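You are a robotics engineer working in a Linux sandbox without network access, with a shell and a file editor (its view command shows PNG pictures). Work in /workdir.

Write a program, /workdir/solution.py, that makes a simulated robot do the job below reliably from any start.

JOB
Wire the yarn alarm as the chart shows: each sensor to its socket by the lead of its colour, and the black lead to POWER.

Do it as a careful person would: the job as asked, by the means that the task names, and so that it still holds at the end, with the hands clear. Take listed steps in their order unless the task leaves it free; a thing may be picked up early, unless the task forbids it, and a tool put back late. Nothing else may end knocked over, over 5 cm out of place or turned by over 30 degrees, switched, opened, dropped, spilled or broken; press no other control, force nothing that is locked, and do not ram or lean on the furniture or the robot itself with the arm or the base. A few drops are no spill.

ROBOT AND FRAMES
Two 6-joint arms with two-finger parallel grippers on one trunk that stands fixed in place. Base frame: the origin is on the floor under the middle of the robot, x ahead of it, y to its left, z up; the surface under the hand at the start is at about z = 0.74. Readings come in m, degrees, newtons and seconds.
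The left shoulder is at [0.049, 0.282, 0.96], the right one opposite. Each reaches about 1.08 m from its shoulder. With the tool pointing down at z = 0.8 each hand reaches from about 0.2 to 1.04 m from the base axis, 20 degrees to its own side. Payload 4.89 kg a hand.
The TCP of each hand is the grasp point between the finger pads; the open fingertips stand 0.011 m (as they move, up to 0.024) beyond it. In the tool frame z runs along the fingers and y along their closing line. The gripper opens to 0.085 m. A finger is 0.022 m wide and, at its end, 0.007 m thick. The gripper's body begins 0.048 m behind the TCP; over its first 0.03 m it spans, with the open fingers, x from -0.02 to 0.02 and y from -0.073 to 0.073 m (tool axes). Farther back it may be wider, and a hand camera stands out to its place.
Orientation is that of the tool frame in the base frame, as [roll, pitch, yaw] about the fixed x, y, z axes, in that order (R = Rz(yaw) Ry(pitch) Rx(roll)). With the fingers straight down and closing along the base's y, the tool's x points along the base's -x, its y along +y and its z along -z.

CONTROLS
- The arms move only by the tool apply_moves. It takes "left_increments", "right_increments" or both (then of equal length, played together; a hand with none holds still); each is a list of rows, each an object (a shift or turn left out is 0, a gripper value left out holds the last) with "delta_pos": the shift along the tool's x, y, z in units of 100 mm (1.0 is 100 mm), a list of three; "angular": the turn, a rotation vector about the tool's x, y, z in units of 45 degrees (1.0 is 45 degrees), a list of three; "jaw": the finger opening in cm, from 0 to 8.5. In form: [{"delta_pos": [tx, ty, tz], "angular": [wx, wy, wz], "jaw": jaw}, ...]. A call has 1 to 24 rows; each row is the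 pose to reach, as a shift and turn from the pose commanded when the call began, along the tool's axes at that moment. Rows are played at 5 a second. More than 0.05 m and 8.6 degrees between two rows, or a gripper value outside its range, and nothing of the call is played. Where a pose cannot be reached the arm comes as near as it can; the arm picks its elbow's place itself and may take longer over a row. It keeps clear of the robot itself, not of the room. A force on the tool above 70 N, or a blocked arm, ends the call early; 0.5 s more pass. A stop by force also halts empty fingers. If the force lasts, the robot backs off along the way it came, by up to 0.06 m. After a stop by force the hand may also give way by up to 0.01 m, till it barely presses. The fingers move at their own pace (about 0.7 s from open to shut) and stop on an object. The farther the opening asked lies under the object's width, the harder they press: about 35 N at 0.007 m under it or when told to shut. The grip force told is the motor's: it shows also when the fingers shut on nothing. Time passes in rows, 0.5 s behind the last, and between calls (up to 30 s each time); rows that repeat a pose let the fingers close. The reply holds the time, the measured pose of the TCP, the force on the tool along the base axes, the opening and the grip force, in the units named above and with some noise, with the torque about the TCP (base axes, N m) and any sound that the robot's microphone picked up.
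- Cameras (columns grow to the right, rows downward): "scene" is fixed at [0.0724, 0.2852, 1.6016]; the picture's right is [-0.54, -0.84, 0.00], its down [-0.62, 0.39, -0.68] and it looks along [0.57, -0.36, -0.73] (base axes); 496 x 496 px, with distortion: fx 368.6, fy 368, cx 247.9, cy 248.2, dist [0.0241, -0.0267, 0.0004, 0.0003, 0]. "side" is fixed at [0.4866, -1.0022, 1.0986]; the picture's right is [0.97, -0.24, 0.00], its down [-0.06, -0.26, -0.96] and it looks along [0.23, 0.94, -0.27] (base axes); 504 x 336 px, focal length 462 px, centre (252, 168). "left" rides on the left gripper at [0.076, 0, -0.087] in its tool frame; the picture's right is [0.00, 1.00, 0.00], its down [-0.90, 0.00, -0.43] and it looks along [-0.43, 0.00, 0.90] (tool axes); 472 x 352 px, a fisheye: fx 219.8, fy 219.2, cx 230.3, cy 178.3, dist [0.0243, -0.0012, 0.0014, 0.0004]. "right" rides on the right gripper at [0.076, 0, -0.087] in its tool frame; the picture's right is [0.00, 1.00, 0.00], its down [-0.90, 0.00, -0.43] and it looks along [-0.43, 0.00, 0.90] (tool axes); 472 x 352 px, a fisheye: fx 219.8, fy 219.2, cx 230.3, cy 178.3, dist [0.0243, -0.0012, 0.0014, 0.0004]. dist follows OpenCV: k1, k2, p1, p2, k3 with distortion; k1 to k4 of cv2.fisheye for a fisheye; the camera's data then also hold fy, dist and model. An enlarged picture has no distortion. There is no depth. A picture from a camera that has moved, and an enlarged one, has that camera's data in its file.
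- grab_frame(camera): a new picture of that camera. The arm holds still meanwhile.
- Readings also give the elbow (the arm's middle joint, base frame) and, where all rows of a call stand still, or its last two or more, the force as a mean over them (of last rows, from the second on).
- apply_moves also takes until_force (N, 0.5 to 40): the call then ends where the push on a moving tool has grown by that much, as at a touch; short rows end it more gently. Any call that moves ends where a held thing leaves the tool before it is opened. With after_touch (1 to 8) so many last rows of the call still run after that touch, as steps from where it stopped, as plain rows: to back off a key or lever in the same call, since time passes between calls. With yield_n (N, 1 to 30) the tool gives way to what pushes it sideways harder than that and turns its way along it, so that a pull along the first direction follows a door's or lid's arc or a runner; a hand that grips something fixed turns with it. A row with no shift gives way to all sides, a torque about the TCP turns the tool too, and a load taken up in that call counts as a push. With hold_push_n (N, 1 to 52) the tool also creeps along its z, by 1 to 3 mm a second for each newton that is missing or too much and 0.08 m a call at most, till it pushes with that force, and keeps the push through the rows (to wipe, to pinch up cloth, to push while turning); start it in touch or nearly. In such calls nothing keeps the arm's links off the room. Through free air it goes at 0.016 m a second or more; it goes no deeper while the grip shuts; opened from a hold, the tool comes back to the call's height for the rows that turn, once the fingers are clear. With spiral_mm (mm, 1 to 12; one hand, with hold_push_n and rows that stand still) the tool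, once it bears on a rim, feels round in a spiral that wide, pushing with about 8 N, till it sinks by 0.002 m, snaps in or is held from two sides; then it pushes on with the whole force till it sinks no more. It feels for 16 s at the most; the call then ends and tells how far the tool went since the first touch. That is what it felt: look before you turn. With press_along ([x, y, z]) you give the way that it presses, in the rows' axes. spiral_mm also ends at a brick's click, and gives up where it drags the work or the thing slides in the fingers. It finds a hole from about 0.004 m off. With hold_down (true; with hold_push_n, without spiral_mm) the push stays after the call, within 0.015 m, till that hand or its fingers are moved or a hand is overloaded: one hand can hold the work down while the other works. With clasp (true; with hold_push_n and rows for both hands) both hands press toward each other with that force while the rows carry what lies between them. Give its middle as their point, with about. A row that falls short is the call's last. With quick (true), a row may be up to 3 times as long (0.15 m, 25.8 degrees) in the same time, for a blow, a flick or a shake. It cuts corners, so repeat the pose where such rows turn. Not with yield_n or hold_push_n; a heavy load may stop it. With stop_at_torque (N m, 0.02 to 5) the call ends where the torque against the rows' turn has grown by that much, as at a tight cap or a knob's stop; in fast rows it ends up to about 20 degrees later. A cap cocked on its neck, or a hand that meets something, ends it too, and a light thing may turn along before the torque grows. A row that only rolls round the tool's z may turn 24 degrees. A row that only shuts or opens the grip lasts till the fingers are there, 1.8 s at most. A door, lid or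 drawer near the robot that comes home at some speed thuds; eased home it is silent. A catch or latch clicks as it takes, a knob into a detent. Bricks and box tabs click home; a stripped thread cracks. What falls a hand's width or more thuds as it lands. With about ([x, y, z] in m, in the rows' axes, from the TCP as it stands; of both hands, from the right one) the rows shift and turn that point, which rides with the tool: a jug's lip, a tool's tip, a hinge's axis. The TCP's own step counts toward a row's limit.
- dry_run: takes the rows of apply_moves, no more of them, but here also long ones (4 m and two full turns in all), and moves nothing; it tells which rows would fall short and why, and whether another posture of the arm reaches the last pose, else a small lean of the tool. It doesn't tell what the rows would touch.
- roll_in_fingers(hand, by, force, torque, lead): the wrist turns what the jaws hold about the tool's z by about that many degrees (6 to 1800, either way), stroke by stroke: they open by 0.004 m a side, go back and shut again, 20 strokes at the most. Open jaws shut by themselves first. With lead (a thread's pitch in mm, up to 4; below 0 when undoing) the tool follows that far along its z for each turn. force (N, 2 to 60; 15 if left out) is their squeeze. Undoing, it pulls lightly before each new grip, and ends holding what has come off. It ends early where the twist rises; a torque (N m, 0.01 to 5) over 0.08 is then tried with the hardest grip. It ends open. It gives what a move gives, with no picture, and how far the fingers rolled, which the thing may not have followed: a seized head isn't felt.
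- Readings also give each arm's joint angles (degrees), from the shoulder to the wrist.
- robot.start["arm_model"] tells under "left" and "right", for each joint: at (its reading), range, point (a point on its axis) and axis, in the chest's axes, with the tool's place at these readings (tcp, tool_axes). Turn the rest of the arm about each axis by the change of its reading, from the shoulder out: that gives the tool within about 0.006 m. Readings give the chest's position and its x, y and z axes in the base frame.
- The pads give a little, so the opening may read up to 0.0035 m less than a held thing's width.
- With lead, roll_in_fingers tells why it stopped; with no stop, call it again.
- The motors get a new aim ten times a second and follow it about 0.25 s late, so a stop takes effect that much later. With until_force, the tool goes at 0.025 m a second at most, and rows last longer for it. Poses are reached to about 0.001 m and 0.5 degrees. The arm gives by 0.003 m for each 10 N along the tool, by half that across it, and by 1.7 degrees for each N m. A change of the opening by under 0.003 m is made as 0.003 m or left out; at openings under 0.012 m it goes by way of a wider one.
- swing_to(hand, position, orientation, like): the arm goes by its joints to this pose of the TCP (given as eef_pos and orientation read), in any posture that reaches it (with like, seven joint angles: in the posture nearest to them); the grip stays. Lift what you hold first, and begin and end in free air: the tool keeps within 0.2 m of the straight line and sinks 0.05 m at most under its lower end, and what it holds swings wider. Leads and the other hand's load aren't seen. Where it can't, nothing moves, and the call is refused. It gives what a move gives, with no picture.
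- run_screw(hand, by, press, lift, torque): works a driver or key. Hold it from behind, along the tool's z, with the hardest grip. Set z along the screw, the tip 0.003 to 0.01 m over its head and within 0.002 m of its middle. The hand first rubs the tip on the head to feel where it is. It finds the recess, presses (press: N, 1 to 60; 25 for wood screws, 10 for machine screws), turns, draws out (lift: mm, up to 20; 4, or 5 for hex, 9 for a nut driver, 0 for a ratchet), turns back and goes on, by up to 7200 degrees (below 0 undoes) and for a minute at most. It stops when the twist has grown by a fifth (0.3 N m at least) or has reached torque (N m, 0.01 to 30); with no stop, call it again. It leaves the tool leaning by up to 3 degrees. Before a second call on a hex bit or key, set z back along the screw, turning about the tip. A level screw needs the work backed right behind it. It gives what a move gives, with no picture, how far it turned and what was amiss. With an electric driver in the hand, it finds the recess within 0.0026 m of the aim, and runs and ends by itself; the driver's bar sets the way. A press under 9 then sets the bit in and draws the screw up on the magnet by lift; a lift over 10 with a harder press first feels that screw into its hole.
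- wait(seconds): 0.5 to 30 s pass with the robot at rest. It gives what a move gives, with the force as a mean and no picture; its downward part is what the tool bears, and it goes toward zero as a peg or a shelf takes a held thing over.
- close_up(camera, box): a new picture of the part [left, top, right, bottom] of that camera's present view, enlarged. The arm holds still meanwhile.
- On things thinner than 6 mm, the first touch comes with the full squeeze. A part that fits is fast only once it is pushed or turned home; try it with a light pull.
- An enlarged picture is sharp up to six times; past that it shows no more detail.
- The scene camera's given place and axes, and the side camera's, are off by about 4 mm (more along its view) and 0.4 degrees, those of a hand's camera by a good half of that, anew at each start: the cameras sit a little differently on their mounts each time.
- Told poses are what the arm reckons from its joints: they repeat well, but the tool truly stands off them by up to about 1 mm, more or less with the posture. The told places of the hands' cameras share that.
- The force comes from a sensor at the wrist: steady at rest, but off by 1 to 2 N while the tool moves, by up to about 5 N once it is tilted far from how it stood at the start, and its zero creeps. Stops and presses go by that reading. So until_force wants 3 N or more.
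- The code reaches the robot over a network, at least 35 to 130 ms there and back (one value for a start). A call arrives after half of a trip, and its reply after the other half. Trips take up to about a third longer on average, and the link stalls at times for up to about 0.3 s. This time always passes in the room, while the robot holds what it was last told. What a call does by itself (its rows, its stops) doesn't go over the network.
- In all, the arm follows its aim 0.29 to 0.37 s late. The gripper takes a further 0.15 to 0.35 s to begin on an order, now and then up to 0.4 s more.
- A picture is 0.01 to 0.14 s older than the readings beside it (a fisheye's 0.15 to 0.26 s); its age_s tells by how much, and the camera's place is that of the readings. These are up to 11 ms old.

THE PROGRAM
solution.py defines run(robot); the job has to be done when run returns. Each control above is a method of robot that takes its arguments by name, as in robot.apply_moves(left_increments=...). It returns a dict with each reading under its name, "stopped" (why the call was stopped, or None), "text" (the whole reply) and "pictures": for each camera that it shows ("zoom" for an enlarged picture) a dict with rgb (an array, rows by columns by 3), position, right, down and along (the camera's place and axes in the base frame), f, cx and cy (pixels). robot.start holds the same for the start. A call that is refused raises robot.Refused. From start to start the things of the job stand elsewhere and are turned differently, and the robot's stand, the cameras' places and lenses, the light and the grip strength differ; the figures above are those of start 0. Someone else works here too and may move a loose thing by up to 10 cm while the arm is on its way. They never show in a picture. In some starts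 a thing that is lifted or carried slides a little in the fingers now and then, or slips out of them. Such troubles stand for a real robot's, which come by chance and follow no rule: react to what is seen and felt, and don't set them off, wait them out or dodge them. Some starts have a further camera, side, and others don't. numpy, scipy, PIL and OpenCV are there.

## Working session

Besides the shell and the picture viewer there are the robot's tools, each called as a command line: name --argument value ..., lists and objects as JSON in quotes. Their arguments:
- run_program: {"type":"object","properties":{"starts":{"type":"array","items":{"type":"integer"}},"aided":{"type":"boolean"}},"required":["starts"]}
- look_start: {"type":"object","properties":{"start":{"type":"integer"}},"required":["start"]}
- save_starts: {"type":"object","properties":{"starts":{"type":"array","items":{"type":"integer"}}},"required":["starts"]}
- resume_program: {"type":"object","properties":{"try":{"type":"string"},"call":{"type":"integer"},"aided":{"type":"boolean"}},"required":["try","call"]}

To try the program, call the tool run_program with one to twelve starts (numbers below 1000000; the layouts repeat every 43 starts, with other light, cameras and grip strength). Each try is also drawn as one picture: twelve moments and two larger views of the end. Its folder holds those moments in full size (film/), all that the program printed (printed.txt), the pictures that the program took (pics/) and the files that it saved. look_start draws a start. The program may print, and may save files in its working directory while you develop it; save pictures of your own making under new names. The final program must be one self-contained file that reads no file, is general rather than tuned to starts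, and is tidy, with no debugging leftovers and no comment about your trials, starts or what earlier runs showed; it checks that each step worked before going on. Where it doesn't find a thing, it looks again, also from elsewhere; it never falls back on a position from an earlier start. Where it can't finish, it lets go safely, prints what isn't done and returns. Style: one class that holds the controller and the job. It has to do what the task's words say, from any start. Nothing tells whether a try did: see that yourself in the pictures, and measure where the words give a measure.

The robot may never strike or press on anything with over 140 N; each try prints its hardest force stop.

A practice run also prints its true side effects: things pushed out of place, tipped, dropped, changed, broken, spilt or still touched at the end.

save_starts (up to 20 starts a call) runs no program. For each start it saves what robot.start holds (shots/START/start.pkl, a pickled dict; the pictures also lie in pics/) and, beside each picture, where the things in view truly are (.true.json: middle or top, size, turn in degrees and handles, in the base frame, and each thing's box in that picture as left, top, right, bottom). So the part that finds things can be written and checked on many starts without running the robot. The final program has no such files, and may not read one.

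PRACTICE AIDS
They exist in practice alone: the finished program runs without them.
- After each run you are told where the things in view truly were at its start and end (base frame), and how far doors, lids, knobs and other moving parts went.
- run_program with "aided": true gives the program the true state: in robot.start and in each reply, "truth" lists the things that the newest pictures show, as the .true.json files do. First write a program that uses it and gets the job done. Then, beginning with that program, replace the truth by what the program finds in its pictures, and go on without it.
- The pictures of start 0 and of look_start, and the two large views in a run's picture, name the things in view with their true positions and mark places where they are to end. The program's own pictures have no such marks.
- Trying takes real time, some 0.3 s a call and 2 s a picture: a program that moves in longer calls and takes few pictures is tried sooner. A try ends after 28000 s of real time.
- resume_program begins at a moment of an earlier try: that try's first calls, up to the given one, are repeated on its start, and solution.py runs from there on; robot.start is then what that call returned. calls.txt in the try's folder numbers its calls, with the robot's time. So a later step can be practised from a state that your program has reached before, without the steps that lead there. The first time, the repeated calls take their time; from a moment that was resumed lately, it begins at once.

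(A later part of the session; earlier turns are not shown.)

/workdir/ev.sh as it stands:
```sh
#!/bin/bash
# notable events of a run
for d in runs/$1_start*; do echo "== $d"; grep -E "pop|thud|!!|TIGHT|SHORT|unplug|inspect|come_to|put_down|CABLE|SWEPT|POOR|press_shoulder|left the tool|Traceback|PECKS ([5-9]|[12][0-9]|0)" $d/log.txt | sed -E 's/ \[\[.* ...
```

run_program --starts '[116,123,96,72,92,81,82,63,64,66,54,51]'

```text
start 116: the program ran to its end; ended at 1587 s after 945 calls; force stops 0; side effects: none; picture: runs/026_start116/film.png
truly, at the start (base frame, m): red lead middle [0.754, -0.256, 0.743]; red plug middle [0.729, -0.149, 0.746], turned 176.0 degrees; red plug middle [0.777, -0.149, 0.746], turned 21.0 degrees; yellow lead middle [1.032, 0.36, 0.743]; yellow plug middle [0.952, 0.284, 0.746], turned 133.0 degrees; yellow plug middle [0.992, 0.257, 0.746], turned 139.0 degrees; blue lead middle [0.731, 0.457, 0.743]; blue plug middle [0.721, 0.348, 0.746], turned 179.0 degrees; blue plug middle [0.768, 0.354, 0.746], turned 15.0 degrees; green lead middle [0.843, 0.506, 0.743]; green plug middle [0.845, 0.396, 0.746], turned 18.0 degrees; green plug middle [0.891, 0.408, 0.746], turned 174.0 degrees; orange lead middle [0.831, -0.314, 0.743]; orange plug middle [0.825, -0.205, 0.746], turned 164.0 degrees; orange plug middle [0.872, -0.212, 0.746], turned 151.0 degrees; power lead middle [0.925, -0.248, 0.742]
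truly, at the end (base frame, m): red lead middle [0.834, 0.235, 0.81]; red plug middle [0.779, 0.166, 0.791], turned 176.0 degrees; red plug middle [0.891, 0.236, 0.801], turned -36.0 degrees; yellow lead middle [0.816, 0.142, 0.826]; yellow plug middle [0.891, 0.168, 0.801], turned 98.0 degrees; yellow plug middle [0.779, 0.21, 0.791], turned 178.0 degrees; blue lead middle [0.858, 0.053, 0.825]; blue plug middle [0.891, 0.1, 0.801], turned 170.0 degrees; blue plug middle [0.779, 0.078, 0.791], turned 42.0 degrees; green lead middle [0.849, -0.016, 0.814]; green plug middle [0.891, 0.031, 0.801], turned 173.0 degrees; green plug middle [0.779, 0.033, 0.791], turned 51.0 degrees; orange lead middle [0.861, 0.054, 0.838]; orange plug middle [0.891, -0.036, 0.801], turned 5.0 degrees; orange plug middle [0.779, 0.122, 0.791], turned 133.0 degrees; power lead middle [0.875, -0.12, 0.787]
Setback: the fingers did not shut on a plug.
Setback: the plug has left the right hand.
Setback: the fingers did not shut on a plug.
Setback: the fingers did not shut on a plug.
Setback: the fingers did not shut on a plug.
Setback: a hand was stopped on its way.
Setback: the fingers did not shut on a plug.
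Setback: the other red plug does not hang free.
Setback: the other red plug does not hang straight.
All leads are plugged in.
seated 11

start 123: the program ran to its end; ended at 959 s after 561 calls; force stops 0; side effects: none; picture: runs/026_start123/film.png
truly, at the start (base frame, m): red lead middle [0.716, -0.324, 0.743]; red plug middle [0.724, -0.215, 0.746], turned 158.0 degrees; red plug middle [0.77, -0.228, 0.746], turned 6.0 degrees; yellow lead middle [0.987, 0.373, 0.743]; yellow plug middle [0.949, 0.276, 0.746], turned 162.0 degrees; yellow plug middle [0.995, 0.259, 0.746], turned 161.0 degrees; blue lead middle [0.744, 0.32, 0.743]; blue plug middle [0.738, 0.21, 0.746], turned -178.0 degrees; blue plug middle [0.786, 0.218, 0.746], turned 17.0 degrees; green lead middle [0.895, 0.381, 0.743]; green plug middle [0.842, 0.286, 0.746], turned -17.0 degrees; green plug middle [0.886, 0.273, 0.746], turned 108.0 degrees; orange lead middle [0.874, -0.396, 0.743]; orange plug middle [0.839, -0.292, 0.746], turned -180.0 degrees; orange plug middle [0.886, -0.287, 0.746], turned 167.0 degrees; power lead middle [0.975, -0.379, 0.742]
truly, at the end (base frame, m): red lead middle [0.846, 0.121, 0.803]; red plug middle [0.891, 0.136, 0.801], turned 7.0 degrees; red plug middle [0.779, 0.066, 0.791], turned 131.0 degrees; yellow lead middle [0.848, 0.097, 0.895]; yellow plug middle [0.891, 0.068, 0.801], turned 109.0 degrees; yellow plug middle [0.779, 0.11, 0.791], turned 163.0 degrees; blue lead middle [0.836, 0.046, 0.831]; blue plug middle [0.779, -0.022, 0.791], turned 168.0 degrees; blue plug middle [0.891, 0.0, 0.801], turned 43.0 degrees; green lead middle [0.833, -0.025, 0.828]; green plug middle [0.779, -0.066, 0.791], turned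 58.0 degrees; green plug middle [0.891, -0.068, 0.801], turned 178.0 degrees; orange lead middle [0.873, -0.046, 0.835]; orange plug middle [0.891, -0.136, 0.801], turned 4.0 degrees; orange plug middle [0.779, 0.022, 0.791], turned 138.0 degrees; power lead middle [0.873, -0.219, 0.782]
All leads are plugged in.
seated 11

start 96: the program ran to its end; ended at 948 s after 550 calls; force stops 0; side effects: none; picture: runs/026_start96/film.png
truly, at the start (base frame, m): red lead middle [0.655, -0.436, 0.743]; red plug middle [0.674, -0.327, 0.746], turned -24.0 degrees; red plug middle [0.732, -0.355, 0.746], turned -33.0 degrees; yellow lead middle [1.012, 0.272, 0.743]; yellow plug middle [0.936, 0.194, 0.746], turned 135.0 degrees; yellow plug middle [0.976, 0.169, 0.746], turned 141.0 degrees; blue lead middle [0.682, 0.317, 0.743]; blue plug middle [0.657, 0.211, 0.746], turned 172.0 degrees; blue plug middle [0.705, 0.21, 0.746], turned 7.0 degrees; green lead middle [0.827, 0.33, 0.743]; green plug middle [0.788, 0.228, 0.746], turned -4.0 degrees; green plug middle [0.835, 0.221, 0.746], turned 152.0 degrees; orange lead middle [0.73, -0.376, 0.743]; orange plug middle [0.743, -0.267, 0.746], turned 146.0 degrees; orange plug middle [0.788, -0.283, 0.746], turned 104.0 degrees; power lead middle [0.901, -0.403, 0.742]
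truly, at the end (base frame, m): red lead middle [0.794, 0.067, 0.799]; red plug middle [0.841, 0.086, 0.801], turned 20.0 degrees; red plug middle [0.729, 0.016, 0.791], turned 123.0 degrees; yellow lead middle [0.797, 0.043, 0.895]; yellow plug middle [0.841, 0.018, 0.801], turned 94.0 degrees; yellow plug middle [0.729, 0.06, 0.791], turned 178.0 degrees; blue lead middle [0.786, -0.004, 0.827]; blue plug middle [0.729, -0.072, 0.791], turned 172.0 degrees; blue plug middle [0.841, -0.05, 0.801], turned 40.0 degrees; green lead middle [0.804, -0.152, 0.814]; green plug middle [0.841, -0.118, 0.801], turned 173.0 degrees; green plug middle [0.729, -0.116, 0.791], turned 49.0 degrees; orange lead middle [0.819, -0.097, 0.826]; orange plug middle [0.841, -0.186, 0.801], turned 11.0 degrees; orange plug middle [0.729, -0.028, 0.791], turned 127.0 degrees; power lead middle [0.823, -0.269, 0.782]
All leads are plugged in.
seated 11

start 72: the program ran to its end; ended at 920 s after 548 calls; force stops 0; side effects: none; picture: runs/026_start72/film.png
truly, at the start (base frame, m): red lead middle [0.764, -0.421, 0.743]; red plug middle [0.721, -0.32, 0.746], turned -175.0 degrees; red plug middle [0.768, -0.311, 0.746], turned 31.0 degrees; yellow lead middle [0.991, 0.316, 0.743]; yellow plug middle [0.925, 0.228, 0.746], turned 143.0 degrees; yellow plug middle [0.969, 0.209, 0.746], turned 149.0 degrees; blue lead middle [0.697, 0.33, 0.742]; blue plug middle [0.715, 0.222, 0.746], turned -158.0 degrees; blue plug middle [0.759, 0.24, 0.746], turned -159.0 degrees; green lead middle [0.861, 0.316, 0.743]; green plug middle [0.825, 0.213, 0.746], turned -2.0 degrees; green plug middle [0.872, 0.207, 0.746], turned 154.0 degrees; orange lead middle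 [0.842, -0.464, 0.743]; orange plug middle [0.827, -0.356, 0.746], turned 168.0 degrees; orange plug middle [0.875, -0.36, 0.746], turned 155.0 degrees; power lead middle [0.949, -0.418, 0.742]
truly, at the end (base frame, m): red lead middle [0.85, 0.07, 0.803]; red plug middle [0.891, 0.086, 0.801], turned 4.0 degrees; red plug middle [0.779, 0.016, 0.791], turned 142.0 degrees; yellow lead middle [0.849, 0.079, 0.819]; yellow plug middle [0.779, 0.06, 0.791], turned 162.0 degrees; yellow plug middle [0.891, 0.018, 0.801], turned 97.0 degrees; blue lead middle [0.835, -0.006, 0.828]; blue plug middle [0.779, -0.072, 0.791], turned 163.0 degrees; blue plug middle [0.891, -0.05, 0.801], turned 48.0 degrees; green lead middle [0.833, -0.075, 0.828]; green plug middle [0.779, -0.116, 0.791], turned 62.0 degrees; green plug middle [0.891, -0.118, 0.801], turned 169.0 degrees; orange lead middle [0.873, -0.096, 0.836]; orange plug middle [0.891, -0.186, 0.801], turned 3.0 degrees; orange plug middle [0.779, -0.028, 0.791], turned 142.0 degrees; power lead middle [0.873, -0.27, 0.783]
All leads are plugged in.
seated 11

start 92: the program ran to its end; ended at 915 s after 541 calls; force stops 0; side effects: none; picture: runs/026_start92/film.png
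truly, at the start (base frame, m): red lead middle [0.743, -0.354, 0.743]; red plug middle [0.738, -0.244, 0.746], turned 164.0 degrees; red plug middle [0.785, -0.253, 0.746], turned 12.0 degrees; yellow lead middle [0.923, 0.406, 0.743]; yellow plug middle [0.902, 0.298, 0.746], turned 169.0 degrees; yellow plug middle [0.95, 0.3, 0.746], turned 175.0 degrees; blue lead middle [0.726, 0.376, 0.743]; blue plug middle [0.709, 0.268, 0.746], turned 176.0 degrees; blue plug middle [0.757, 0.271, 0.746], turned 11.0 degrees; green lead middle [0.807, 0.371, 0.743]; green plug middle [0.795, 0.262, 0.746], turned 11.0 degrees; green plug middle [0.843, 0.267, 0.746], turned 167.0 degrees; orange lead middle [0.972, -0.304, 0.743]; orange plug middle [0.94, -0.2, 0.746], turned 177.0 degrees; orange plug middle [0.987, -0.196, 0.746], turned 60.0 degrees; power lead middle [0.942, -0.366, 0.744]
truly, at the end (base frame, m): red lead middle [0.85, 0.063, 0.829]; red plug middle [0.779, 0.066, 0.791], turned 121.0 degrees; red plug middle [0.891, 0.136, 0.801], turned 5.0 degrees; yellow lead middle [0.848, 0.126, 0.82]; yellow plug middle [0.779, 0.11, 0.791], turned 162.0 degrees; yellow plug middle [0.891, 0.068, 0.801], turned 103.0 degrees; blue lead middle [0.835, 0.047, 0.845]; blue plug middle [0.779, -0.022, 0.791], turned 172.0 degrees; blue plug middle [0.891, 0.0, 0.801], turned 39.0 degrees; green lead middle [0.843, -0.086, 0.801]; green plug middle [0.891, -0.068, 0.801], turned 174.0 degrees; green plug middle [0.779, -0.066, 0.791], turned 49.0 degrees; orange lead middle [0.87, -0.045, 0.83]; orange plug middle [0.891, -0.136, 0.801], turned 10.0 degrees; orange plug middle [0.779, 0.022, 0.791], turned 140.0 degrees; power lead middle [0.871, -0.221,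 0.781]
All leads are plugged in.
seated 11

start 81: the program ran to its end; ended at 912 s after 525 calls; force stops 0; side effects: none; picture: runs/026_start81/film.png
truly, at the start (base frame, m): red lead middle [0.667, -0.382, 0.743]; red plug middle [0.667, -0.272, 0.746], turned 162.0 degrees; red plug middle [0.714, -0.282, 0.746], turned 10.0 degrees; yellow lead middle [0.84, 0.322, 0.743]; yellow plug middle [0.864, 0.214, 0.746], turned -170.0 degrees; yellow plug middle [0.906, 0.237, 0.746], turned -156.0 degrees; blue lead middle [0.648, 0.338, 0.745]; blue plug middle [0.657, 0.238, 0.746], turned -178.0 degrees; blue plug middle [0.708, 0.249, 0.746], turned -135.0 degrees; green lead middle [0.751, 0.372, 0.743]; green plug middle [0.781, 0.266, 0.746], turned 33.0 degrees; green plug middle [0.822, 0.29, 0.746], turned 87.0 degrees; orange lead middle [0.751, -0.384, 0.743]; orange plug middle [0.757, -0.274, 0.746], turned 158.0 degrees; orange plug middle [0.803, -0.287, 0.746], turned 145.0 degrees; power lead middle [0.907, -0.376, 0.742]
truly, at the end (base frame, m): red lead middle [0.796, 0.12, 0.802]; red plug middle [0.841, 0.136, 0.801], turned 6.0 degrees; red plug middle [0.729, 0.066, 0.791], turned 129.0 degrees; yellow lead middle [0.789, 0.082, 0.896]; yellow plug middle [0.841, 0.068, 0.801], turned 95.0 degrees; yellow plug middle [0.729, 0.11, 0.791], turned 172.0 degrees; blue lead middle [0.803, -0.057, 0.865]; blue plug middle [0.729, -0.022, 0.791], turned -2.0 degrees; blue plug middle [0.841, 0.0, 0.801], turned 178.0 degrees; green lead middle [0.783, -0.024, 0.845]; green plug middle [0.729, -0.066, 0.791], turned 59.0 degrees; green plug middle [0.841, -0.068, 0.801], turned 173.0 degrees; orange lead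 middle [0.797, -0.047, 0.881]; orange plug middle [0.729, 0.022, 0.791], turned 131.0 degrees; orange plug middle [0.841, -0.136, 0.801], turned 9.0 degrees; power lead middle [0.823, -0.22, 0.783]
All leads are plugged in.
seated 11

start 82: the program ran to its end; ended at 884 s after 526 calls; force stops 0; side effects: none; picture: runs/026_start82/film.png
truly, at the start (base frame, m): red lead middle [0.667, -0.353, 0.743]; red plug middle [0.638, -0.25, 0.746], turned 168.0 degrees; red plug middle [0.685, -0.242, 0.746], turned 169.0 degrees; yellow lead middle [0.879, 0.352, 0.743]; yellow plug middle [0.83, 0.254, 0.746], turned 153.0 degrees; yellow plug middle [0.876, 0.242, 0.746], turned 159.0 degrees; blue lead middle [0.615, 0.297, 0.743]; blue plug middle [0.623, 0.188, 0.746], turned -169.0 degrees; blue plug middle [0.669, 0.202, 0.746], turned 25.0 degrees; green lead middle [0.692, 0.416, 0.743]; green plug middle [0.702, 0.307, 0.746], turned 22.0 degrees; green plug middle [0.748, 0.321, 0.746], turned 178.0 degrees; orange lead middle [0.705, -0.368, 0.744]; orange plug middle [0.731, -0.262, 0.746], turned 158.0 degrees; orange plug middle [0.773, -0.283, 0.746], turned 154.0 degrees; power lead middle [0.864, -0.371, 0.742]
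truly, at the end (base frame, m): red lead middle [0.75, 0.063, 0.832]; red plug middle [0.679, 0.066, 0.791], turned 122.0 degrees; red plug middle [0.791, 0.136, 0.801], turned 7.0 degrees; yellow lead middle [0.754, 0.13, 0.828]; yellow plug middle [0.679, 0.11, 0.791], turned 168.0 degrees; yellow plug middle [0.791, 0.068, 0.801], turned 91.0 degrees; blue lead middle [0.74, 0.038, 0.868]; blue plug middle [0.679, -0.022, 0.791], turned 166.0 degrees; blue plug middle [0.791, 0.0, 0.801], turned 43.0 degrees; green lead middle [0.733, -0.024, 0.846]; green plug middle [0.679, -0.066, 0.791], turned 62.0 degrees; green plug middle [0.791, -0.068, 0.801], turned 165.0 degrees; orange lead middle [0.74, -0.05, 0.88]; orange plug middle [0.679, 0.022, 0.791], turned 130.0 degrees; orange plug middle [0.791, -0.136, 0.801], turned 10.0 degrees; power lead middle [0.772, -0.22, 0.783]
All leads are plugged in.
seated 11

start 63: the program ran to its end; ended at 911 s after 531 calls; force stops 0; side effects: none; picture: runs/026_start63/film.png
truly, at the start (base frame, m): red lead middle [0.583, -0.376, 0.74]; red plug middle [0.622, -0.273, 0.746], turned -34.0 degrees; red plug middle [0.662, -0.3, 0.746], turned -34.0 degrees; yellow lead middle [0.843, 0.313, 0.743]; yellow plug middle [0.832, 0.204, 0.746], turned 174.0 degrees; yellow plug middle [0.88, 0.21, 0.746], turned -180.0 degrees; blue lead middle [0.681, 0.335, 0.743]; blue plug middle [0.621, 0.244, 0.746], turned 147.0 degrees; blue plug middle [0.666, 0.227, 0.746], turned -10.0 degrees; green lead middle [0.73, 0.395, 0.744]; green plug middle [0.734, 0.287, 0.747], turned 7.0 degrees; green plug middle [0.781, 0.297, 0.746], turned 16.0 degrees; orange lead middle [0.782, -0.333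, 0.743]; orange plug middle [0.714, -0.247, 0.746], turned -161.0 degrees; orange plug middle [0.757, -0.226, 0.746], turned -178.0 degrees; power lead middle [0.826, -0.35, 0.744]
truly, at the end (base frame, m): red lead middle [0.744, 0.117, 0.799]; red plug middle [0.791, 0.136, 0.801], turned 21.0 degrees; red plug middle [0.679, 0.065, 0.791], turned 120.0 degrees; yellow lead middle [0.745, 0.091, 0.896]; yellow plug middle [0.791, 0.068, 0.801], turned 104.0 degrees; yellow plug middle [0.679, 0.11, 0.791], turned 166.0 degrees; blue lead middle [0.735, 0.045, 0.824]; blue plug middle [0.679, -0.022, 0.791], turned 168.0 degrees; blue plug middle [0.791, 0.0, 0.801], turned 42.0 degrees; green lead middle [0.754, -0.102, 0.814]; green plug middle [0.791, -0.068, 0.801], turned 178.0 degrees; green plug middle [0.679, -0.066, 0.791], turned 42.0 degrees; orange lead middle [0.77, -0.045, 0.826]; orange plug middle [0.791, -0.136, 0.801], turned 9.0 degrees; orange plug middle [0.679, 0.022, 0.791], turned 139.0 degrees; power lead middle [0.772, -0.22, 0.78]
All leads are plugged in.
seated 11

start 64: the program ran to its end; ended at 886 s after 528 calls; force stops 0; side effects: none; picture: runs/026_start64/film.png
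truly, at the start (base frame, m): red lead middle [0.75, -0.326, 0.743]; red plug middle [0.68, -0.242, 0.746], turned -158.0 degrees; red plug middle [0.723, -0.22, 0.746], turned 50.0 degrees; yellow lead middle [0.834, 0.309, 0.744]; yellow plug middle [0.866, 0.206, 0.746], turned -149.0 degrees; yellow plug middle [0.908, 0.227, 0.746], turned -151.0 degrees; blue lead middle [0.696, 0.311, 0.743]; blue plug middle [0.664, 0.207, 0.746], turned 163.0 degrees; blue plug middle [0.712, 0.203, 0.746], turned 8.0 degrees; green lead middle [0.762, 0.368, 0.743]; green plug middle [0.745, 0.259, 0.746], turned 17.0 degrees; green plug middle [0.793, 0.264, 0.747], turned -81.0 degrees; orange lead middle [0.918, -0.252, 0.743]; orange plug middle [0.908, -0.143, 0.746], turned 166.0 degrees; orange plug middle [0.955, -0.149, 0.746], turned 157.0 degrees; power lead middle [0.891, -0.357, 0.743]
truly, at the end (base frame, m): red lead middle [0.794, 0.119, 0.801]; red plug middle [0.841, 0.136, 0.801], turned 13.0 degrees; red plug middle [0.729, 0.066, 0.791], turned 128.0 degrees; yellow lead middle [0.797, 0.09, 0.895]; yellow plug middle [0.841, 0.068, 0.801], turned 108.0 degrees; yellow plug middle [0.729, 0.11, 0.791], turned 167.0 degrees; blue lead middle [0.786, 0.045, 0.823]; blue plug middle [0.729, -0.022, 0.791], turned 171.0 degrees; blue plug middle [0.841, 0.0, 0.801], turned 40.0 degrees; green lead middle [0.797, -0.078, 0.807]; green plug middle [0.841, -0.068, 0.801], turned 170.0 degrees; green plug middle [0.729, -0.066, 0.791], turned 51.0 degrees; orange lead middle [0.818, -0.047, 0.825]; orange plug middle [0.841, -0.136, 0.801], turned 8.0 degrees; orange plug middle [0.729, 0.022, 0.791], turned 129.0 degrees; power lead middle [0.823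, -0.22, 0.782]
All leads are plugged in.
seated 11

start 66: the program ran to its end; ended at 1022 s after 573 calls; force stops 0; side effects: none; picture: runs/026_start66/film.png
truly, at the start (base frame, m): red lead middle [0.636, -0.308, 0.743]; red plug middle [0.609, -0.202, 0.746], turned 176.0 degrees; red plug middle [0.656, -0.2, 0.746], turned 6.0 degrees; yellow lead middle [0.862, 0.369, 0.743]; yellow plug middle [0.836, 0.263, 0.746], turned 166.0 degrees; yellow plug middle [0.884, 0.262, 0.746], turned 172.0 degrees; blue lead middle [0.615, 0.412, 0.743]; blue plug middle [0.631, 0.304, 0.746], turned -164.0 degrees; blue plug middle [0.676, 0.322, 0.746], turned 30.0 degrees; green lead middle [0.754, 0.465, 0.743]; green plug middle [0.751, 0.356, 0.746], turned 15.0 degrees; green plug middle [0.798, 0.365, 0.746], turned 171.0 degrees; orange lead middle [0.667, -0.185, 0.743]; orange plug middle [0.629, -0.089, 0.746], turned 141.0 degrees; orange plug middle [0.668, -0.116, 0.746], turned 49.0 degrees; power lead middle [0.854, -0.269, 0.742]
truly, at the end (base frame, m): red lead middle [0.746, 0.219, 0.799]; red plug middle [0.791, 0.236, 0.801], turned 6.0 degrees; red plug middle [0.679, 0.166, 0.791], turned 135.0 degrees; yellow lead middle [0.746, 0.19, 0.896]; yellow plug middle [0.791, 0.168, 0.801], turned 101.0 degrees; yellow plug middle [0.679, 0.21, 0.791], turned 169.0 degrees; blue lead middle [0.741, 0.146, 0.837]; blue plug middle [0.679, 0.078, 0.791], turned 171.0 degrees; blue plug middle [0.791, 0.1, 0.801], turned 41.0 degrees; green lead middle [0.735, 0.075, 0.833]; green plug middle [0.679, 0.034, 0.791], turned 61.0 degrees; green plug middle [0.791, 0.032, 0.801], turned 169.0 degrees; orange lead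 middle [0.76, 0.075, 0.843]; orange plug middle [0.791, -0.036, 0.801], turned 6.0 degrees; orange plug middle [0.679, 0.122, 0.791], turned -136.0 degrees; power lead middle [0.773, -0.12, 0.782]
All leads are plugged in.
seated 11

start 54: the program ran to its end; ended at 954 s after 532 calls; force stops 0; side effects: none; picture: runs/026_start54/film.png
truly, at the start (base frame, m): red lead middle [0.66, -0.321, 0.743]; red plug middle [0.623, -0.222, 0.746], turned 41.0 degrees; red plug middle [0.669, -0.209, 0.746], turned 107.0 degrees; yellow lead middle [0.842, 0.289, 0.743]; yellow plug middle [0.829, 0.18, 0.746], turned 173.0 degrees; yellow plug middle [0.876, 0.185, 0.746], turned 179.0 degrees; blue lead middle [0.646, 0.386, 0.743]; blue plug middle [0.614, 0.281, 0.746], turned 168.0 degrees; blue plug middle [0.662, 0.277, 0.746], turned 3.0 degrees; green lead middle [0.786, 0.392, 0.743]; green plug middle [0.734, 0.296, 0.746], turned -12.0 degrees; green plug middle [0.78, 0.283, 0.746], turned 147.0 degrees; orange lead middle [0.681, -0.383, 0.744]; orange plug middle [0.658, -0.275, 0.746], turned -180.0 degrees; orange plug middle [0.706, -0.277, 0.746], turned 178.0 degrees; power lead middle [0.86, -0.379, 0.742]
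truly, at the end (base frame, m): red lead middle [0.75, 0.064, 0.836]; red plug middle [0.679, 0.066, 0.791], turned 120.0 degrees; red plug middle [0.791, 0.136, 0.801], turned 4.0 degrees; yellow lead middle [0.746, 0.09, 0.896]; yellow plug middle [0.791, 0.068, 0.801], turned 100.0 degrees; yellow plug middle [0.679, 0.11, 0.791], turned 170.0 degrees; blue lead middle [0.752, -0.037, 0.892]; blue plug middle [0.791, 0.0, 0.801], turned 52.0 degrees; blue plug middle [0.679, -0.022, 0.791], turned 170.0 degrees; green lead middle [0.752, -0.076, 0.805]; green plug middle [0.791, -0.068, 0.801], turned 174.0 degrees; green plug middle [0.679, -0.066, 0.791], turned 49.0 degrees; orange lead middle [0.74, -0.051, 0.88]; orange plug middle [0.791, -0.136, 0.801], turned -161.0 degrees; orange plug middle [0.679, 0.022, 0.791], turned -57.0 degrees; power lead middle [0.773, -0.22, 0.782]
All leads are plugged in.
seated 11

start 51: the program ran to its end; ended at 923 s after 517 calls; force stops 0; side effects: none; picture: runs/026_start51/film.png
truly, at the start (base frame, m): red lead middle [0.754, -0.361, 0.743]; red plug middle [0.727, -0.255, 0.746], turned 177.0 degrees; red plug middle [0.774, -0.254, 0.746], turned 25.0 degrees; yellow lead middle [0.906, 0.28, 0.743]; yellow plug middle [0.936, 0.176, 0.746], turned 153.0 degrees; yellow plug middle [0.979, 0.198, 0.746], turned -174.0 degrees; blue lead middle [0.783, 0.313, 0.743]; blue plug middle [0.739, 0.212, 0.746], turned 161.0 degrees; blue plug middle [0.787, 0.205, 0.746], turned -2.0 degrees; green lead middle [0.878, 0.361, 0.744]; green plug middle [0.84, 0.261, 0.746], turned 171.0 degrees; green plug middle [0.873, 0.252, 0.746], turned 170.0 degrees; orange lead middle [0.892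, -0.43, 0.743]; orange plug middle [0.831, -0.339, 0.746], turned -166.0 degrees; orange plug middle [0.876, -0.321, 0.746], turned -179.0 degrees; power lead middle [0.949, -0.408, 0.744]
truly, at the end (base frame, m): red lead middle [0.85, 0.07, 0.804]; red plug middle [0.891, 0.086, 0.801], turned 4.0 degrees; red plug middle [0.779, 0.016, 0.791], turned 143.0 degrees; yellow lead middle [0.851, 0.085, 0.83]; yellow plug middle [0.779, 0.059, 0.791], turned 177.0 degrees; yellow plug middle [0.891, 0.018, 0.801], turned 84.0 degrees; blue lead middle [0.852, -0.087, 0.892]; blue plug middle [0.891, -0.05, 0.801], turned 50.0 degrees; blue plug middle [0.779, -0.072, 0.791], turned -179.0 degrees; green lead middle [0.833, -0.075, 0.832]; green plug middle [0.779, -0.116, 0.791], turned 59.0 degrees; green plug middle [0.891, -0.118, 0.801], turned 161.0 degrees; orange lead middle [0.871, -0.088, 0.849]; orange plug middle [0.891, -0.186, 0.801], turned 6.0 degrees; orange plug middle [0.779, -0.029, 0.791], turned 128.0 degrees; power lead middle [0.873, -0.271, 0.782]
All leads are plugged in.
seated 11
```

```bash
cd /workdir && cp -r src src_026 && cp clean.py good_026.py && ./ev.sh 026 130
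```

```text
== runs/026_start116
   #135 grip left [-13.5  -0.3  22. ] ang -89.5 POOR 0.0127 
#135 t=233 put_down left yellow
   SHORT #264 right [  1.7  -3.7 -20.7]
   #265 left None |  | pop, pop [0.7962, 0.255, 1.1463]
#311 t=541 inspect
#345 t=581 come_to ('red', 'sensor')
#352 t=592 come_to ('red', 'socket')
   #383 right None | stopped in row 3 (right hand): the held thing left the tool | None [0.8032, -0.0793, 0.7846]
!! Setback: the fingers did not shut on a plug.
   #410 grip right [13.8 -0.9 32.8] ang 89.5 POOR 0.012 
#410 t=682 put_down right red
   #415 right 4 | stopped in row 9 (right hand): the held thing left the tool | None [0.782, -0.1131, 0.7821]
!! Setback: the plug has left the right hand.
!! Setback: the fingers did not shut on a plug.
   SHORT #442 right [ -1.4   0.3 -26.1]
!! Setback: the fingers did not shut on a plug.
!! Setback: the fingers did not shut on a plug.
   #511 grip right [ 6.2 -0.5 29.4] ang 63.8 POOR 0.0127 
#511 t=842 put_down right red
   #516 right None | stopped in row 3 (right hand): the held thing left the tool | None [0.8522, -0.1144, 0.8052]
!! Setback: a hand was stopped on its way.
#519 t=859 put_down right red
!! Setback: the fingers did not shut on a plug.
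!! Setback: the other red plug does not hang free.
#583 t=973 put_down right red
!! Setback: the other red plug does not hang straight.
#908 t=1541 press_shoulder right ('red', 'socket') 10.0
#918 t=1563 inspect
!! All leads are plugged in.
== runs/026_start123
   #130 grip left [13.7 -0.7 21.4] ang 90.4 POOR 0.0128 
#130 t=233 put_down left yellow
#525 t=916 press_shoulder right ('black', 'socket') 10.0
#534 t=935 inspect
!! All leads are plugged in.
== runs/026_start51
#167 t=310 press_shoulder right ('yellow', 'sensor') 50.0
#490 t=898 inspect
!! All leads are plugged in.
== runs/026_start54
   #159 CABLE ('yellow', 'sensor') 104
   SWEPT ('yellow', 'sensor') [104]
   #410 CABLE ('orange', 'sensor') 117
   SWEPT ('orange', 'sensor') [117]
#505 t=929 inspect
!! All leads are plugged in.
== runs/026_start63
#504 t=887 inspect
!! All leads are plugged in.
== runs/026_start64
   TIGHT #373 right [ 6.  4.  3.  2. -0. -1. -1. -3. -4.]
   #406 CABLE ('orange', 'sensor') 117
   SWEPT ('orange', 'sensor') [117]
#501 t=862 inspect
!! All leads are plugged in.
== runs/026_start66
   #76 CABLE ('red', 'sensor') 62
   #86 CABLE ('red', 'sensor') 57
   #96 CABLE ('red', 'sensor') 57
   #106 CABLE ('red', 'sensor') 72
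   SWEPT ('red', 'sensor') [62, -123, 12, 117]
#535 t=982 inspect
!! All leads are plugged in.
== runs/026_start72
#86 t=155 press_shoulder right ('red', 'sensor') 10.0
   #135 grip left [13.2 -0.5 18.6] ang 90.9 POOR 0.0128 
#135 t=239 put_down left yellow
#521 t=897 inspect
!! All leads are plugged in.
== runs/026_start81
#498 t=888 inspect
!! All leads are plugged in.
== runs/026_start82
   #162 CABLE ('yellow', 'sensor') 103
   SWEPT ('yellow', 'sensor') [103]
#499 t=861 inspect
!! All leads are plugged in.
== runs/026_start92
   #162 CABLE ('yellow', 'sensor') 103
   SWEPT ('yellow', 'sensor') [103]
#514 t=892 inspect
!! All leads are plugged in.
== runs/026_start96
   #130 grip left [-15.6   0.4  16.2] ang -114.7 POOR 0.0127 
#130 t=236 put_down left yellow
#523 t=924 inspect
!! All leads are plugged in.
```

```bash
cd /workdir && sed -n 1,175p runs/026_start116/log.txt | cut -c1-210
```

```text
#1 t=2 find_rig
#4 t=6 measure_holes
#27 t=49 read_chart
   origin [0.7803 0.1018 0.7392] 0.11203328269951385 mounts {'left': array([-0.6,  0.1,  3.2, -0.7,  1.9,  2.3]), 'right': array([ 3.2, -1.9,  0.8,  3.8, -0.4, -3.8])} chart [ 0.3083 -0.105   0.0008] 13.9020925
#30 t=56 pick_up red
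      fit 1 moved [0.5 1.3 0. ] turn 0.9 shown 1.00 [ 0.7778 -0.1357  0.7456] [-0.015   0.9999  0.0002]
      fit 1 moved [0.6 0.6 0. ] turn 1.1 shown 1.00 [ 0.7299 -0.1364  0.7456] [-0.0197  0.9998  0.0001]
   plugs [([-0.002, -0.238, 0.006], 91, False), ([-0.05, -0.238, 0.006], 91, False)] -> ('right', array([-0.002, -0.238,  0.006]), (55.0, 1, 0, np.False_))
      fit 2 moved [0.7 0.9 0.2] turn 0.2 shown 1.00 [ 0.7785 -0.1348  0.7458] [-0.0121  0.9999 -0.0019]
   #45 right 4 |  | None [0.7793, -0.1658, 0.7635] F [0.7, -2.1, 2.4] 0.024
      fit 1 moved [ 1.5 -0.3 -0.1] turn 0.1 shown 1.00 [ 0.7806 -0.1352  0.7859] [-0.0094  0.9999 -0.0043]
   #48 grip right [ 2.9  1.5 35.3] ang 34.6 ok 0.0127 
#48 t=83 take_other_end right red
      fit 2 moved [-1.5 -3.2 -0.1] turn 11.0 shown 1.00 [ 0.8028 -0.1572  0.8855] [-0.0651  0.0843 -0.9943]
      fit 2 moved [ 0.  -0.1 -0. ] turn 3.4 shown 1.00 [ 0.8029 -0.1573  0.8854] [-0.0228  0.0437 -0.9988]
      fit 1 moved [ 0.6  0.6 -0.1] turn 0.2 shown 1.00 [ 0.8038 -0.1564  0.8853] [-0.0261  0.041  -0.9988]
   #65 grip left [10.6  0.8 30.9] ang 39.3 ok 0.0127 
#65 t=112 plug_in_next red
      fit 1 moved [-0.  -0.3  0.1] turn 0.1 shown 1.00 [0.8924 0.2379 0.8192] [-0.0022  0.003  -1.    ]
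   #71 grip left [10.6  0.6 30.8] ang 39.4 ok 0.0127 
#72 t=127 feel_into left ('red', 'sensor') -10.0
   PECKS 2 ('red', 'sensor') left [[0.9, 3.9, 0.0], [0.3, 0.7, 0.0], [-2.0, -0.6, -2.4]]
#86 t=150 push_home left ('red', 'sensor') -10.0
   #87 left 28 |  | snap [0.8785, 0.2391, 0.8196] F [-2.5, -1.0, 24.0] 0.0127
   push True front h 50.2
      fit 1 moved [-0.2 -0.5 -2.2] turn 0.5 shown 1.00 [0.8919 0.2376 0.7891] [-0.004  0.007 -1.   ]
      fit 1 moved [-0.3 -0.5 -9.1] turn 0.4 shown 1.00 [0.8918 0.2376 0.7891] [-0.0032  0.0069 -1.    ]
   standing -0.2
#94 t=167 plug_in_next red
      fit 1 moved [ 0.1 -0.5  1.9] turn 0.2 shown 1.00 [0.7794 0.1675 0.811 ] [-0.0047  0.0018 -1.    ]
   #98 grip right [ 1.8  1.1 33.7] ang 34.7 ok 0.0127 
#99 t=173 feel_into right ('red', 'socket') 10.0
   PECKS 1 ('red', 'socket') right [[-0.6, 5.0, 0.4], [-0.2, -0.6, -2.5]]
#108 t=188 push_home right ('red', 'socket') 10.0
   #109 right 28 |  | snap [0.7625, 0.1632, 0.8073] F [-2.6, -5.4, 25.7] 0.0127
   push True front h 39.8
      fit 1 moved [-0.1 -0.3 -1. ] turn 0.5 shown 1.00 [0.78   0.1676 0.7801] [-0.0083 -0.0042 -1.    ]
      fit 1 moved [-0.2 -0.3 -8. ] turn 0.5 shown 1.00 [0.7799 0.1676 0.7802] [-0.0085 -0.0031 -1.    ]
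   standing 1.0
#116 t=206 pick_up yellow
      fit 1 moved [ 3.2 -1.1  0.1] turn 6.3 shown 1.00 [0.9478 0.2782 0.7457] [-0.5552 -0.8317  0.0019]
      fit 1 moved [ 3.9 -2.   0.2] turn 6.2 shown 1.00 [0.9876 0.2517 0.7458] [-0.5555 -0.8315  0.0028]
   plugs [([0.168, 0.176, 0.007], -124, False), ([0.207, 0.15, 0.007], -124, False)] -> ('left', array([0.168, 0.176, 0.007]), (0, -1, 10, np.False_))
      fit 2 moved [-0.8 -0.1 -0.2] turn 0.9 shown 1.00 [0.9471 0.2781 0.7455] [-0.5493 -0.8356 -0.0111]
   #132 left 4 |  | None [0.9511, 0.2918, 0.7672] F [0.2, -0.6, 0.0] 0.0245
      fit 1 moved [-0.2  0.3 -0. ] turn 0.1 shown 0.93 [0.9465 0.2788 0.7853] [-0.5519 -0.8338 -0.0104]
   #135 grip left [-13.5  -0.3  22. ] ang -89.5 POOR 0.0127 
#135 t=233 put_down left yellow
   #139 left 4 |  | None [0.8532, 0.3135, 0.7715] F [-0.3, -0.3, 0.0] 0.0127
#141 t=246 pick_up yellow
      fit 1 moved [ 0.  -0.4 -0.1] turn 1.1 shown 1.00 [0.8552 0.2942 0.7455] [-0.0186 -0.9998 -0.0048]
      fit 1 moved [ 2.4  2.1 -0.2] turn 1.4 shown 1.00 [0.9894 0.2584 0.7454] [ 0.3613 -0.9324 -0.0124]
   plugs [([0.075, 0.192, 0.006], -91, False), ([0.209, 0.157, 0.006], -69, False)] -> ('left', array([0.209, 0.157, 0.006]), (55.0, 1, 0, np.False_))
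      fit 2 moved [-0.5 -0.2  0.1] turn 0.5 shown 1.00 [0.9889 0.2582 0.7455] [ 0.3562 -0.9342 -0.0187]
   #158 left 4 |  | None [0.9775, 0.2874, 0.7629] F [0.5, -0.7, -1.7] 0.0245
      fit 1 moved [1.2 0.3 0.1] turn 0.3 shown 1.00 [0.9897 0.2584 0.7858] [ 0.3517 -0.936  -0.0162]
   #161 grip left [ 4.1 -1.2 35.7] ang 34.4 ok 0.0127 
#161 t=276 take_other_end left yellow
      fit 2 moved [ 0.4  4.2 -2.1] turn 12.6 shown 1.00 [0.7989 0.2419 0.8906] [-0.0955 -0.0924 -0.9911]
      fit 2 moved [-0.3  0.2 -0.1] turn 2.6 shown 1.00 [0.7986 0.2421 0.8905] [-0.0657 -0.0583 -0.9961]
      fit 1 moved [-0.3  0.1 -0.9] turn 0.4 shown 1.00 [0.7978 0.2427 0.8895] [-0.0746 -0.0506 -0.9959]
   #179 grip right [12.1  0.3 31.9] ang 41.3 ok 0.0127 
#179 t=306 plug_in_next yellow
      fit 1 moved [-0.1 -0.  -0.1] turn 0.2 shown 1.00 [0.892  0.1698 0.8191] [ 0.0005 -0.007  -1.    ]
   #185 grip right [12.2  0.4 31.9] ang 41.5 ok 0.0127 
#186 t=320 feel_into right ('yellow', 'sensor') 50.0
   PECKS 1 ('yellow', 'sensor') right [[-4.2, 3.3, -0.2], [0.1, 0.2, -3.3]]
#195 t=335 push_home right ('yellow', 'sensor') 50.0
   #196 right 28 |  | snap [0.8846, 0.1606, 0.8211] F [-2.7, -4.3, 26.3] 0.0127
   push True front h 50.1
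      fit 1 moved [-0.3  0.1 -1.4] turn 0.4 shown 1.00 [0.8918 0.1702 0.7897] [ 0.0005 -0.0078 -1.    ]
      fit 1 moved [-0.4  0.1 -8.4] turn 0.4 shown 1.00 [0.8918 0.1701 0.7898] [ 0.001  -0.0075 -1.    ]
   standing 0.6
#203 t=353 plug_in_next yellow
      fit 1 moved [ 0.3  1.9 -0.3] turn 0.2 shown 1.00 [0.7799 0.2131 0.809 ] [-0.0014 -0.0033 -1.    ]
   #207 grip left [ 4.4  0.7 35.9] ang 34.4 ok 0.0127 
#208 t=359 feel_into left ('yellow', 'socket') -10.0
   PECKS 1 ('yellow', 'socket') left [[1.2, 4.0, 0.3], [-0.0, -0.1, -3.2]]
#218 t=376 push_home left ('yellow', 'socket') -10.0
   #219 left 28 |  | snap [0.7636, 0.2135, 0.8101] F [-4.7, 0.0, 23.7] 0.0127
   push True front h 39.3
      fit 1 moved [-0.3 -0.  -1.3] turn 1.1 shown 1.00 [0.7797 0.2118 0.7799] [-0.0154  0.0113 -0.9998]
      fit 1 moved [-0.4 -0.  -8.2] turn 1.1 shown 1.00 [0.7797 0.2118 0.78  ] [-0.0154  0.0103 -0.9998]
   standing 0.7
#226 t=393 pick_up green
      fit 1 moved [2.3 1.1 0.1] turn 3.8 shown 1.00 [0.8487 0.3887 0.7457] [ 0.2377 -0.9713  0.0027]
      fit 1 moved [1.5 2.1 0.1] turn 3.5 shown 1.00 [0.8959 0.4003 0.7457] [ 0.234  -0.9722  0.0036]
   plugs [([0.068, 0.287, 0.007], -76, False), ([0.116, 0.298, 0.007], -76, False)] -> ('left', array([0.068, 0.287, 0.007]), (55.0, 1, 0, np.False_))
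      fit 2 moved [-0.5  0.1  0.7] turn 0.3 shown 1.00 [0.8482 0.3889 0.7464] [ 0.2413 -0.9705 -0.0005]
   #242 left 4 |  | None [0.8411, 0.4192, 0.7638] F [0.8, -0.5, -1.6] 0.0245
      fit 1 moved [ 1.  -0.1 -0. ] turn 0.1 shown 1.00 [0.8494 0.3888 0.7863] [ 0.2424 -0.9702  0.0004]
   #245 grip left [ 3.7 -0.9 35.8] ang 35.0 ok 0.0127 
#245 t=420 take_other_end left green
      fit 2 moved [-12.9 -10.3   7.7] turn 5.5 shown 1.00 [0.8079 0.2398 0.8859] [-0.0571 -0.0768 -0.9954]
      fit 2 moved [ 0.7  0.7 -0.6] turn 3.8 shown 1.00 [0.8086 0.2404 0.8853] [-0.0051 -0.0349 -0.9994]
      fit 1 moved [-0.6  0.7  0. ] turn 0.1 shown 0.71 [0.8077 0.2414 0.8853] [-0.0023 -0.0373 -0.9993]
      fit 1 moved [-0.7  0.5 -3.9] turn 0.1 shown 0.71 [0.8077 0.2414 0.8854] [-0.002  -0.0374 -0.9993]
      fit 1 moved [-0.6  0.7  0.4] turn 0.1 shown 0.43 [0.8078 0.2412 0.8818] [-0.003  -0.0375 -0.9993]
      fit 1 moved [-0.7  0.4 -7.9] turn 0.1 shown 0.71 [0.8077 0.2413 0.8854] [-0.0017 -0.0375 -0.9993]
      fit 1 moved [-0.6  0.8  2.2] turn 0.1 shown 0.39 [0.8078 0.2411 0.8795] [-0.0031 -0.0385 -0.9993]
   #263 grip right [11.   1.  31.6] ang 38.9 ok 0.0127 
#263 t=449 plug_in_next green
   SHORT #264 right [  1.7  -3.7 -20.7]
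   #265 left None |  | pop, pop [0.7962, 0.255, 1.1463] F [0.7, -1.2, -1.5] 0.0127
      fit 1 moved [ 0.2  1.5 -0.1] turn 0.3 shown 0.93 [0.8922 0.0356 0.8193] [-0.0037  0.001  -1.    ]
   #269 grip left [ 3.8  0.5 35.8] ang 35.3 ok 0.0127 
#270 t=465 feel_into left ('green', 'sensor') -10.0
   PECKS 1 ('green', 'sensor') left [[1.2, 4.8, 0.4], [-0.6, -0.4, -2.2]]
#278 t=479 push_home left ('green', 'sensor') -10.0
   #279 left 28 |  | snap [0.8747, 0.0359, 0.819] F [-2.7, 0.5, 21.5] 0.0127
   push True front h 48.7
      fit 1 moved [-0.3  0.1 -1.6] turn 1.0 shown 1.00 [0.892  0.0341 0.7895] [-0.0171  0.0055 -0.9998]
      fit 1 moved [-0.4  0.1 -8.6] turn 1.0 shown 1.00 [0.8919 0.0341 0.7896] [-0.0167  0.0058 -0.9998]
   standing 0.4
#286 t=496 plug_in_next green
      fit 1 moved [-0.   0.2 -0.6] turn 0.1 shown 0.82 [0.7806 0.0364 0.8092] [ 0.0014  0.0037 -1.    ]
   #290 grip right [11.3  1.2 32. ] ang 39.0 ok 0.0127 
#294 t=509 feel_into right ('green', 'socket') 10.0
   PECKS 1 ('green', 'socket') right [[-0.5, 5.0, -0.3], [0.5, -0.3, -3.2]]
#303 t=524 push_home right ('green', 'socket') 10.0
   #304 right 28 |  | snap [0.7694, 0.0326, 0.811] F [-2.3, -5.4, 26.1] 0.0127
   push True front h 39.9
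      fit 1 moved [ 0.2 -0.1 -1.7] turn 0.4 shown 0.71 [0.7806 0.0357 0.7795] [ 0.0072 -0.0015 -1.    ]
      fit 1 moved [ 0.1 -0.1 -8.6] turn 0.4 shown 0.71 [0.7805 0.0357 0.7796] [ 0.0061 -0.0007 -1.    ]
   standing 0.3
#311 t=541 inspect
      fit 1 moved [-0.4 -0.3 -0.3] turn 1.1 shown 1.00 [0.8919 0.0337 0.7909] [-0.0184  0.0042 -0.9998]
      fit 1 moved [-0.4 -0.2 -7.2] turn 1.0 shown 1.00 [0.8919 0.0337 0.7909] [-0.0173  0.0041 -0.9998]
   standing 1.7
      fit 1 moved [-0.3 -0.1 -0.4] turn 1.1 shown 1.00 [0.7801 0.0358 0.7808] [-0.0191 -0.0028 -0.9998]
      fit 1 moved [-0.4 -0.  -7.3] turn 1.1 shown 1.00 [0.78   0.0358 0.7809] [-0.0194 -0.0027 -0.9998]
   standing 1.6
      fit 1 moved [0. 0. 0.] turn 0.0 shown 0.00 [0.8921 0.2381 0.7912] [ 0.  0. -1.]
      fit 1 moved [0. 0. 0.] turn 0.0 shown 0.00 [0.8921 0.2381 0.7982] [ 0.  0. -1.]
   standing None
      fit 1 moved [0. 0. 0.] turn 0.0 shown 0.00 [0.7802 0.1678 0.7812] [ 0.  0. -1.]
      fit 1 moved [0. 0. 0.] turn 0.0 shown 0.00 [0.7802 0.1678 0.7882] [ 0.  0. -1.]
   standing None
      fit 1 moved [ 0.  -1.  -0.6] turn 0.6 shown 1.00 [0.8922 0.1691 0.7906] [-0.0105 -0.0004 -0.9999]
      fit 1 moved [-0.  -1.  -7.6] turn 0.5 shown 1.00 [0.8921 0.169  0.7906] [-0.0091  0.0001 -1.    ]
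   standing 1.4
      fit 1 moved [ 0.2 -1.2 -0.4] turn 1.4 shown 1.00 [0.7803 0.2106 0.7808] [-0.0242 -0.0042 -0.9997]
      fit 1 moved [ 0.1 -1.3 -7.3] turn 1.4 shown 1.00 [0.7802 0.2106 0.7809] [-0.0236 -0.0036 -0.9997]
   standing 1.6
      fit 1 moved [0. 0. 0.] turn 0.0 shown 0.00 [0.8921 0.2381 0.7912] [ 0.  0. -1.]
      fit 1 moved [0. 0. 0.] turn 0.0 shown 0.00 [0.8921 0.2381 0.7982] [ 0.  0. -1.]
   standing None
      fit 1 moved [0. 0. 0.] turn 0.0 shown 0.00 [0.7802 0.1678 0.7812] [ 0.  0. -1.]
      fit 1 moved [0. 0. 0.] turn 0.0 shown 0.00 [0.7802 0.1678 0.7882] [ 0.  0. -1.]
   standing None
      fit 1 moved [0. 0. 0.] turn 0.0 shown 0.00 [0.8921 0.2381 0.7912] [ 0.  0. -1.]
      fit 1 moved [0. 0. 0.] turn 0.0 shown 0.00 [0.8921 0.2381 0.7982] [ 0.  0. -1.]
   standing None
      fit 1 moved [0. 0. 0.] turn 0.0 shown 0.00 [0.7802 0.1678 0.7812] [ 0.  0. -1.]
      fit 1 moved [0. 0. 0.] turn 0.0 shown 0.00 [0.7802 0.1678 0.7882] [ 0.  0. -1.]
   standing None
#345 t=581 come_to ('red', 'sensor')
      fit 1 moved [0. 0. 0.] turn 0.0 shown 0.00 [0.8921 0.2381 0.7912] [ 0.  0. -1.]
      fit 1 moved [0. 0. 0.] turn 0.0 shown 0.00 [0.8921 0.2381 0.7982] [ 0.  0. -1.]
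   standing None
#352 t=592 come_to ('red', 'socket')
      fit 1 moved [0. 0. 0.] turn 0.0 shown 0.00 [0.7802 0.1678 0.7812] [ 0.  0. -1.]
      fit 1 moved [0. 0. 0.] turn 0.0 shown 0.00 [0.7802 0.1678 0.7882] [ 0.  0. -1.]
   standing None
#365 t=616 pick_up red
      fit 1 moved [ 2.1  0.7 -0.3] turn 2.7 shown 0.93 [ 0.8093 -0.0914  0.7453] [ 0.3855 -0.9227  0.0013]
      fit 1 moved [ 3.2 -0.  -0.2] turn 4.4 shown 0.79 [ 0.7901 -0.0852  0.7454] [ 0.2476 -0.9688  0.0099]
   plugs [([0.029, -0.193, 0.006], -67, True), ([0.01, -0.187, 0.006], -76, True)] -> ('right', array([ 0.029, -0.193,  0.006]), (25, 1, 0, np.True_))
      fit 2 moved [ 0.6 -4.7  0.7] turn 2.5 shown 0.82 [ 0.8099 -0.0962  0.746 ] [ 0.3992 -0.916  -0.0397]
   #381 right 4 | stopped in row 6 (right hand): F | None [0.8032, -0.0794, 0.7823] F [-0.1, -1.0, -0.9] 0.0245
   #383 right None | stopped in row 3 (right hand): the held thing left the tool | None [0.8032, -0.0793, 0.7846] F [-0.3, -0.5, -0.8] 0.0
!! Setback: the fingers did not shut on a plug.
#390 t=654 pick_up red
      fit 1 moved [ 0.9 -0.1 -0.4] turn 1.8 shown 0.96 [ 0.8116 -0.0915  0.7452] [ 0.4729 -0.8811 -0.0019]
      fit 1 moved [ 3.4 -1.4 -0.2] turn 6.1 shown 1.00 [ 0.7889 -0.0853  0.7454] [ 0.2771 -0.9608  0.0083]
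```

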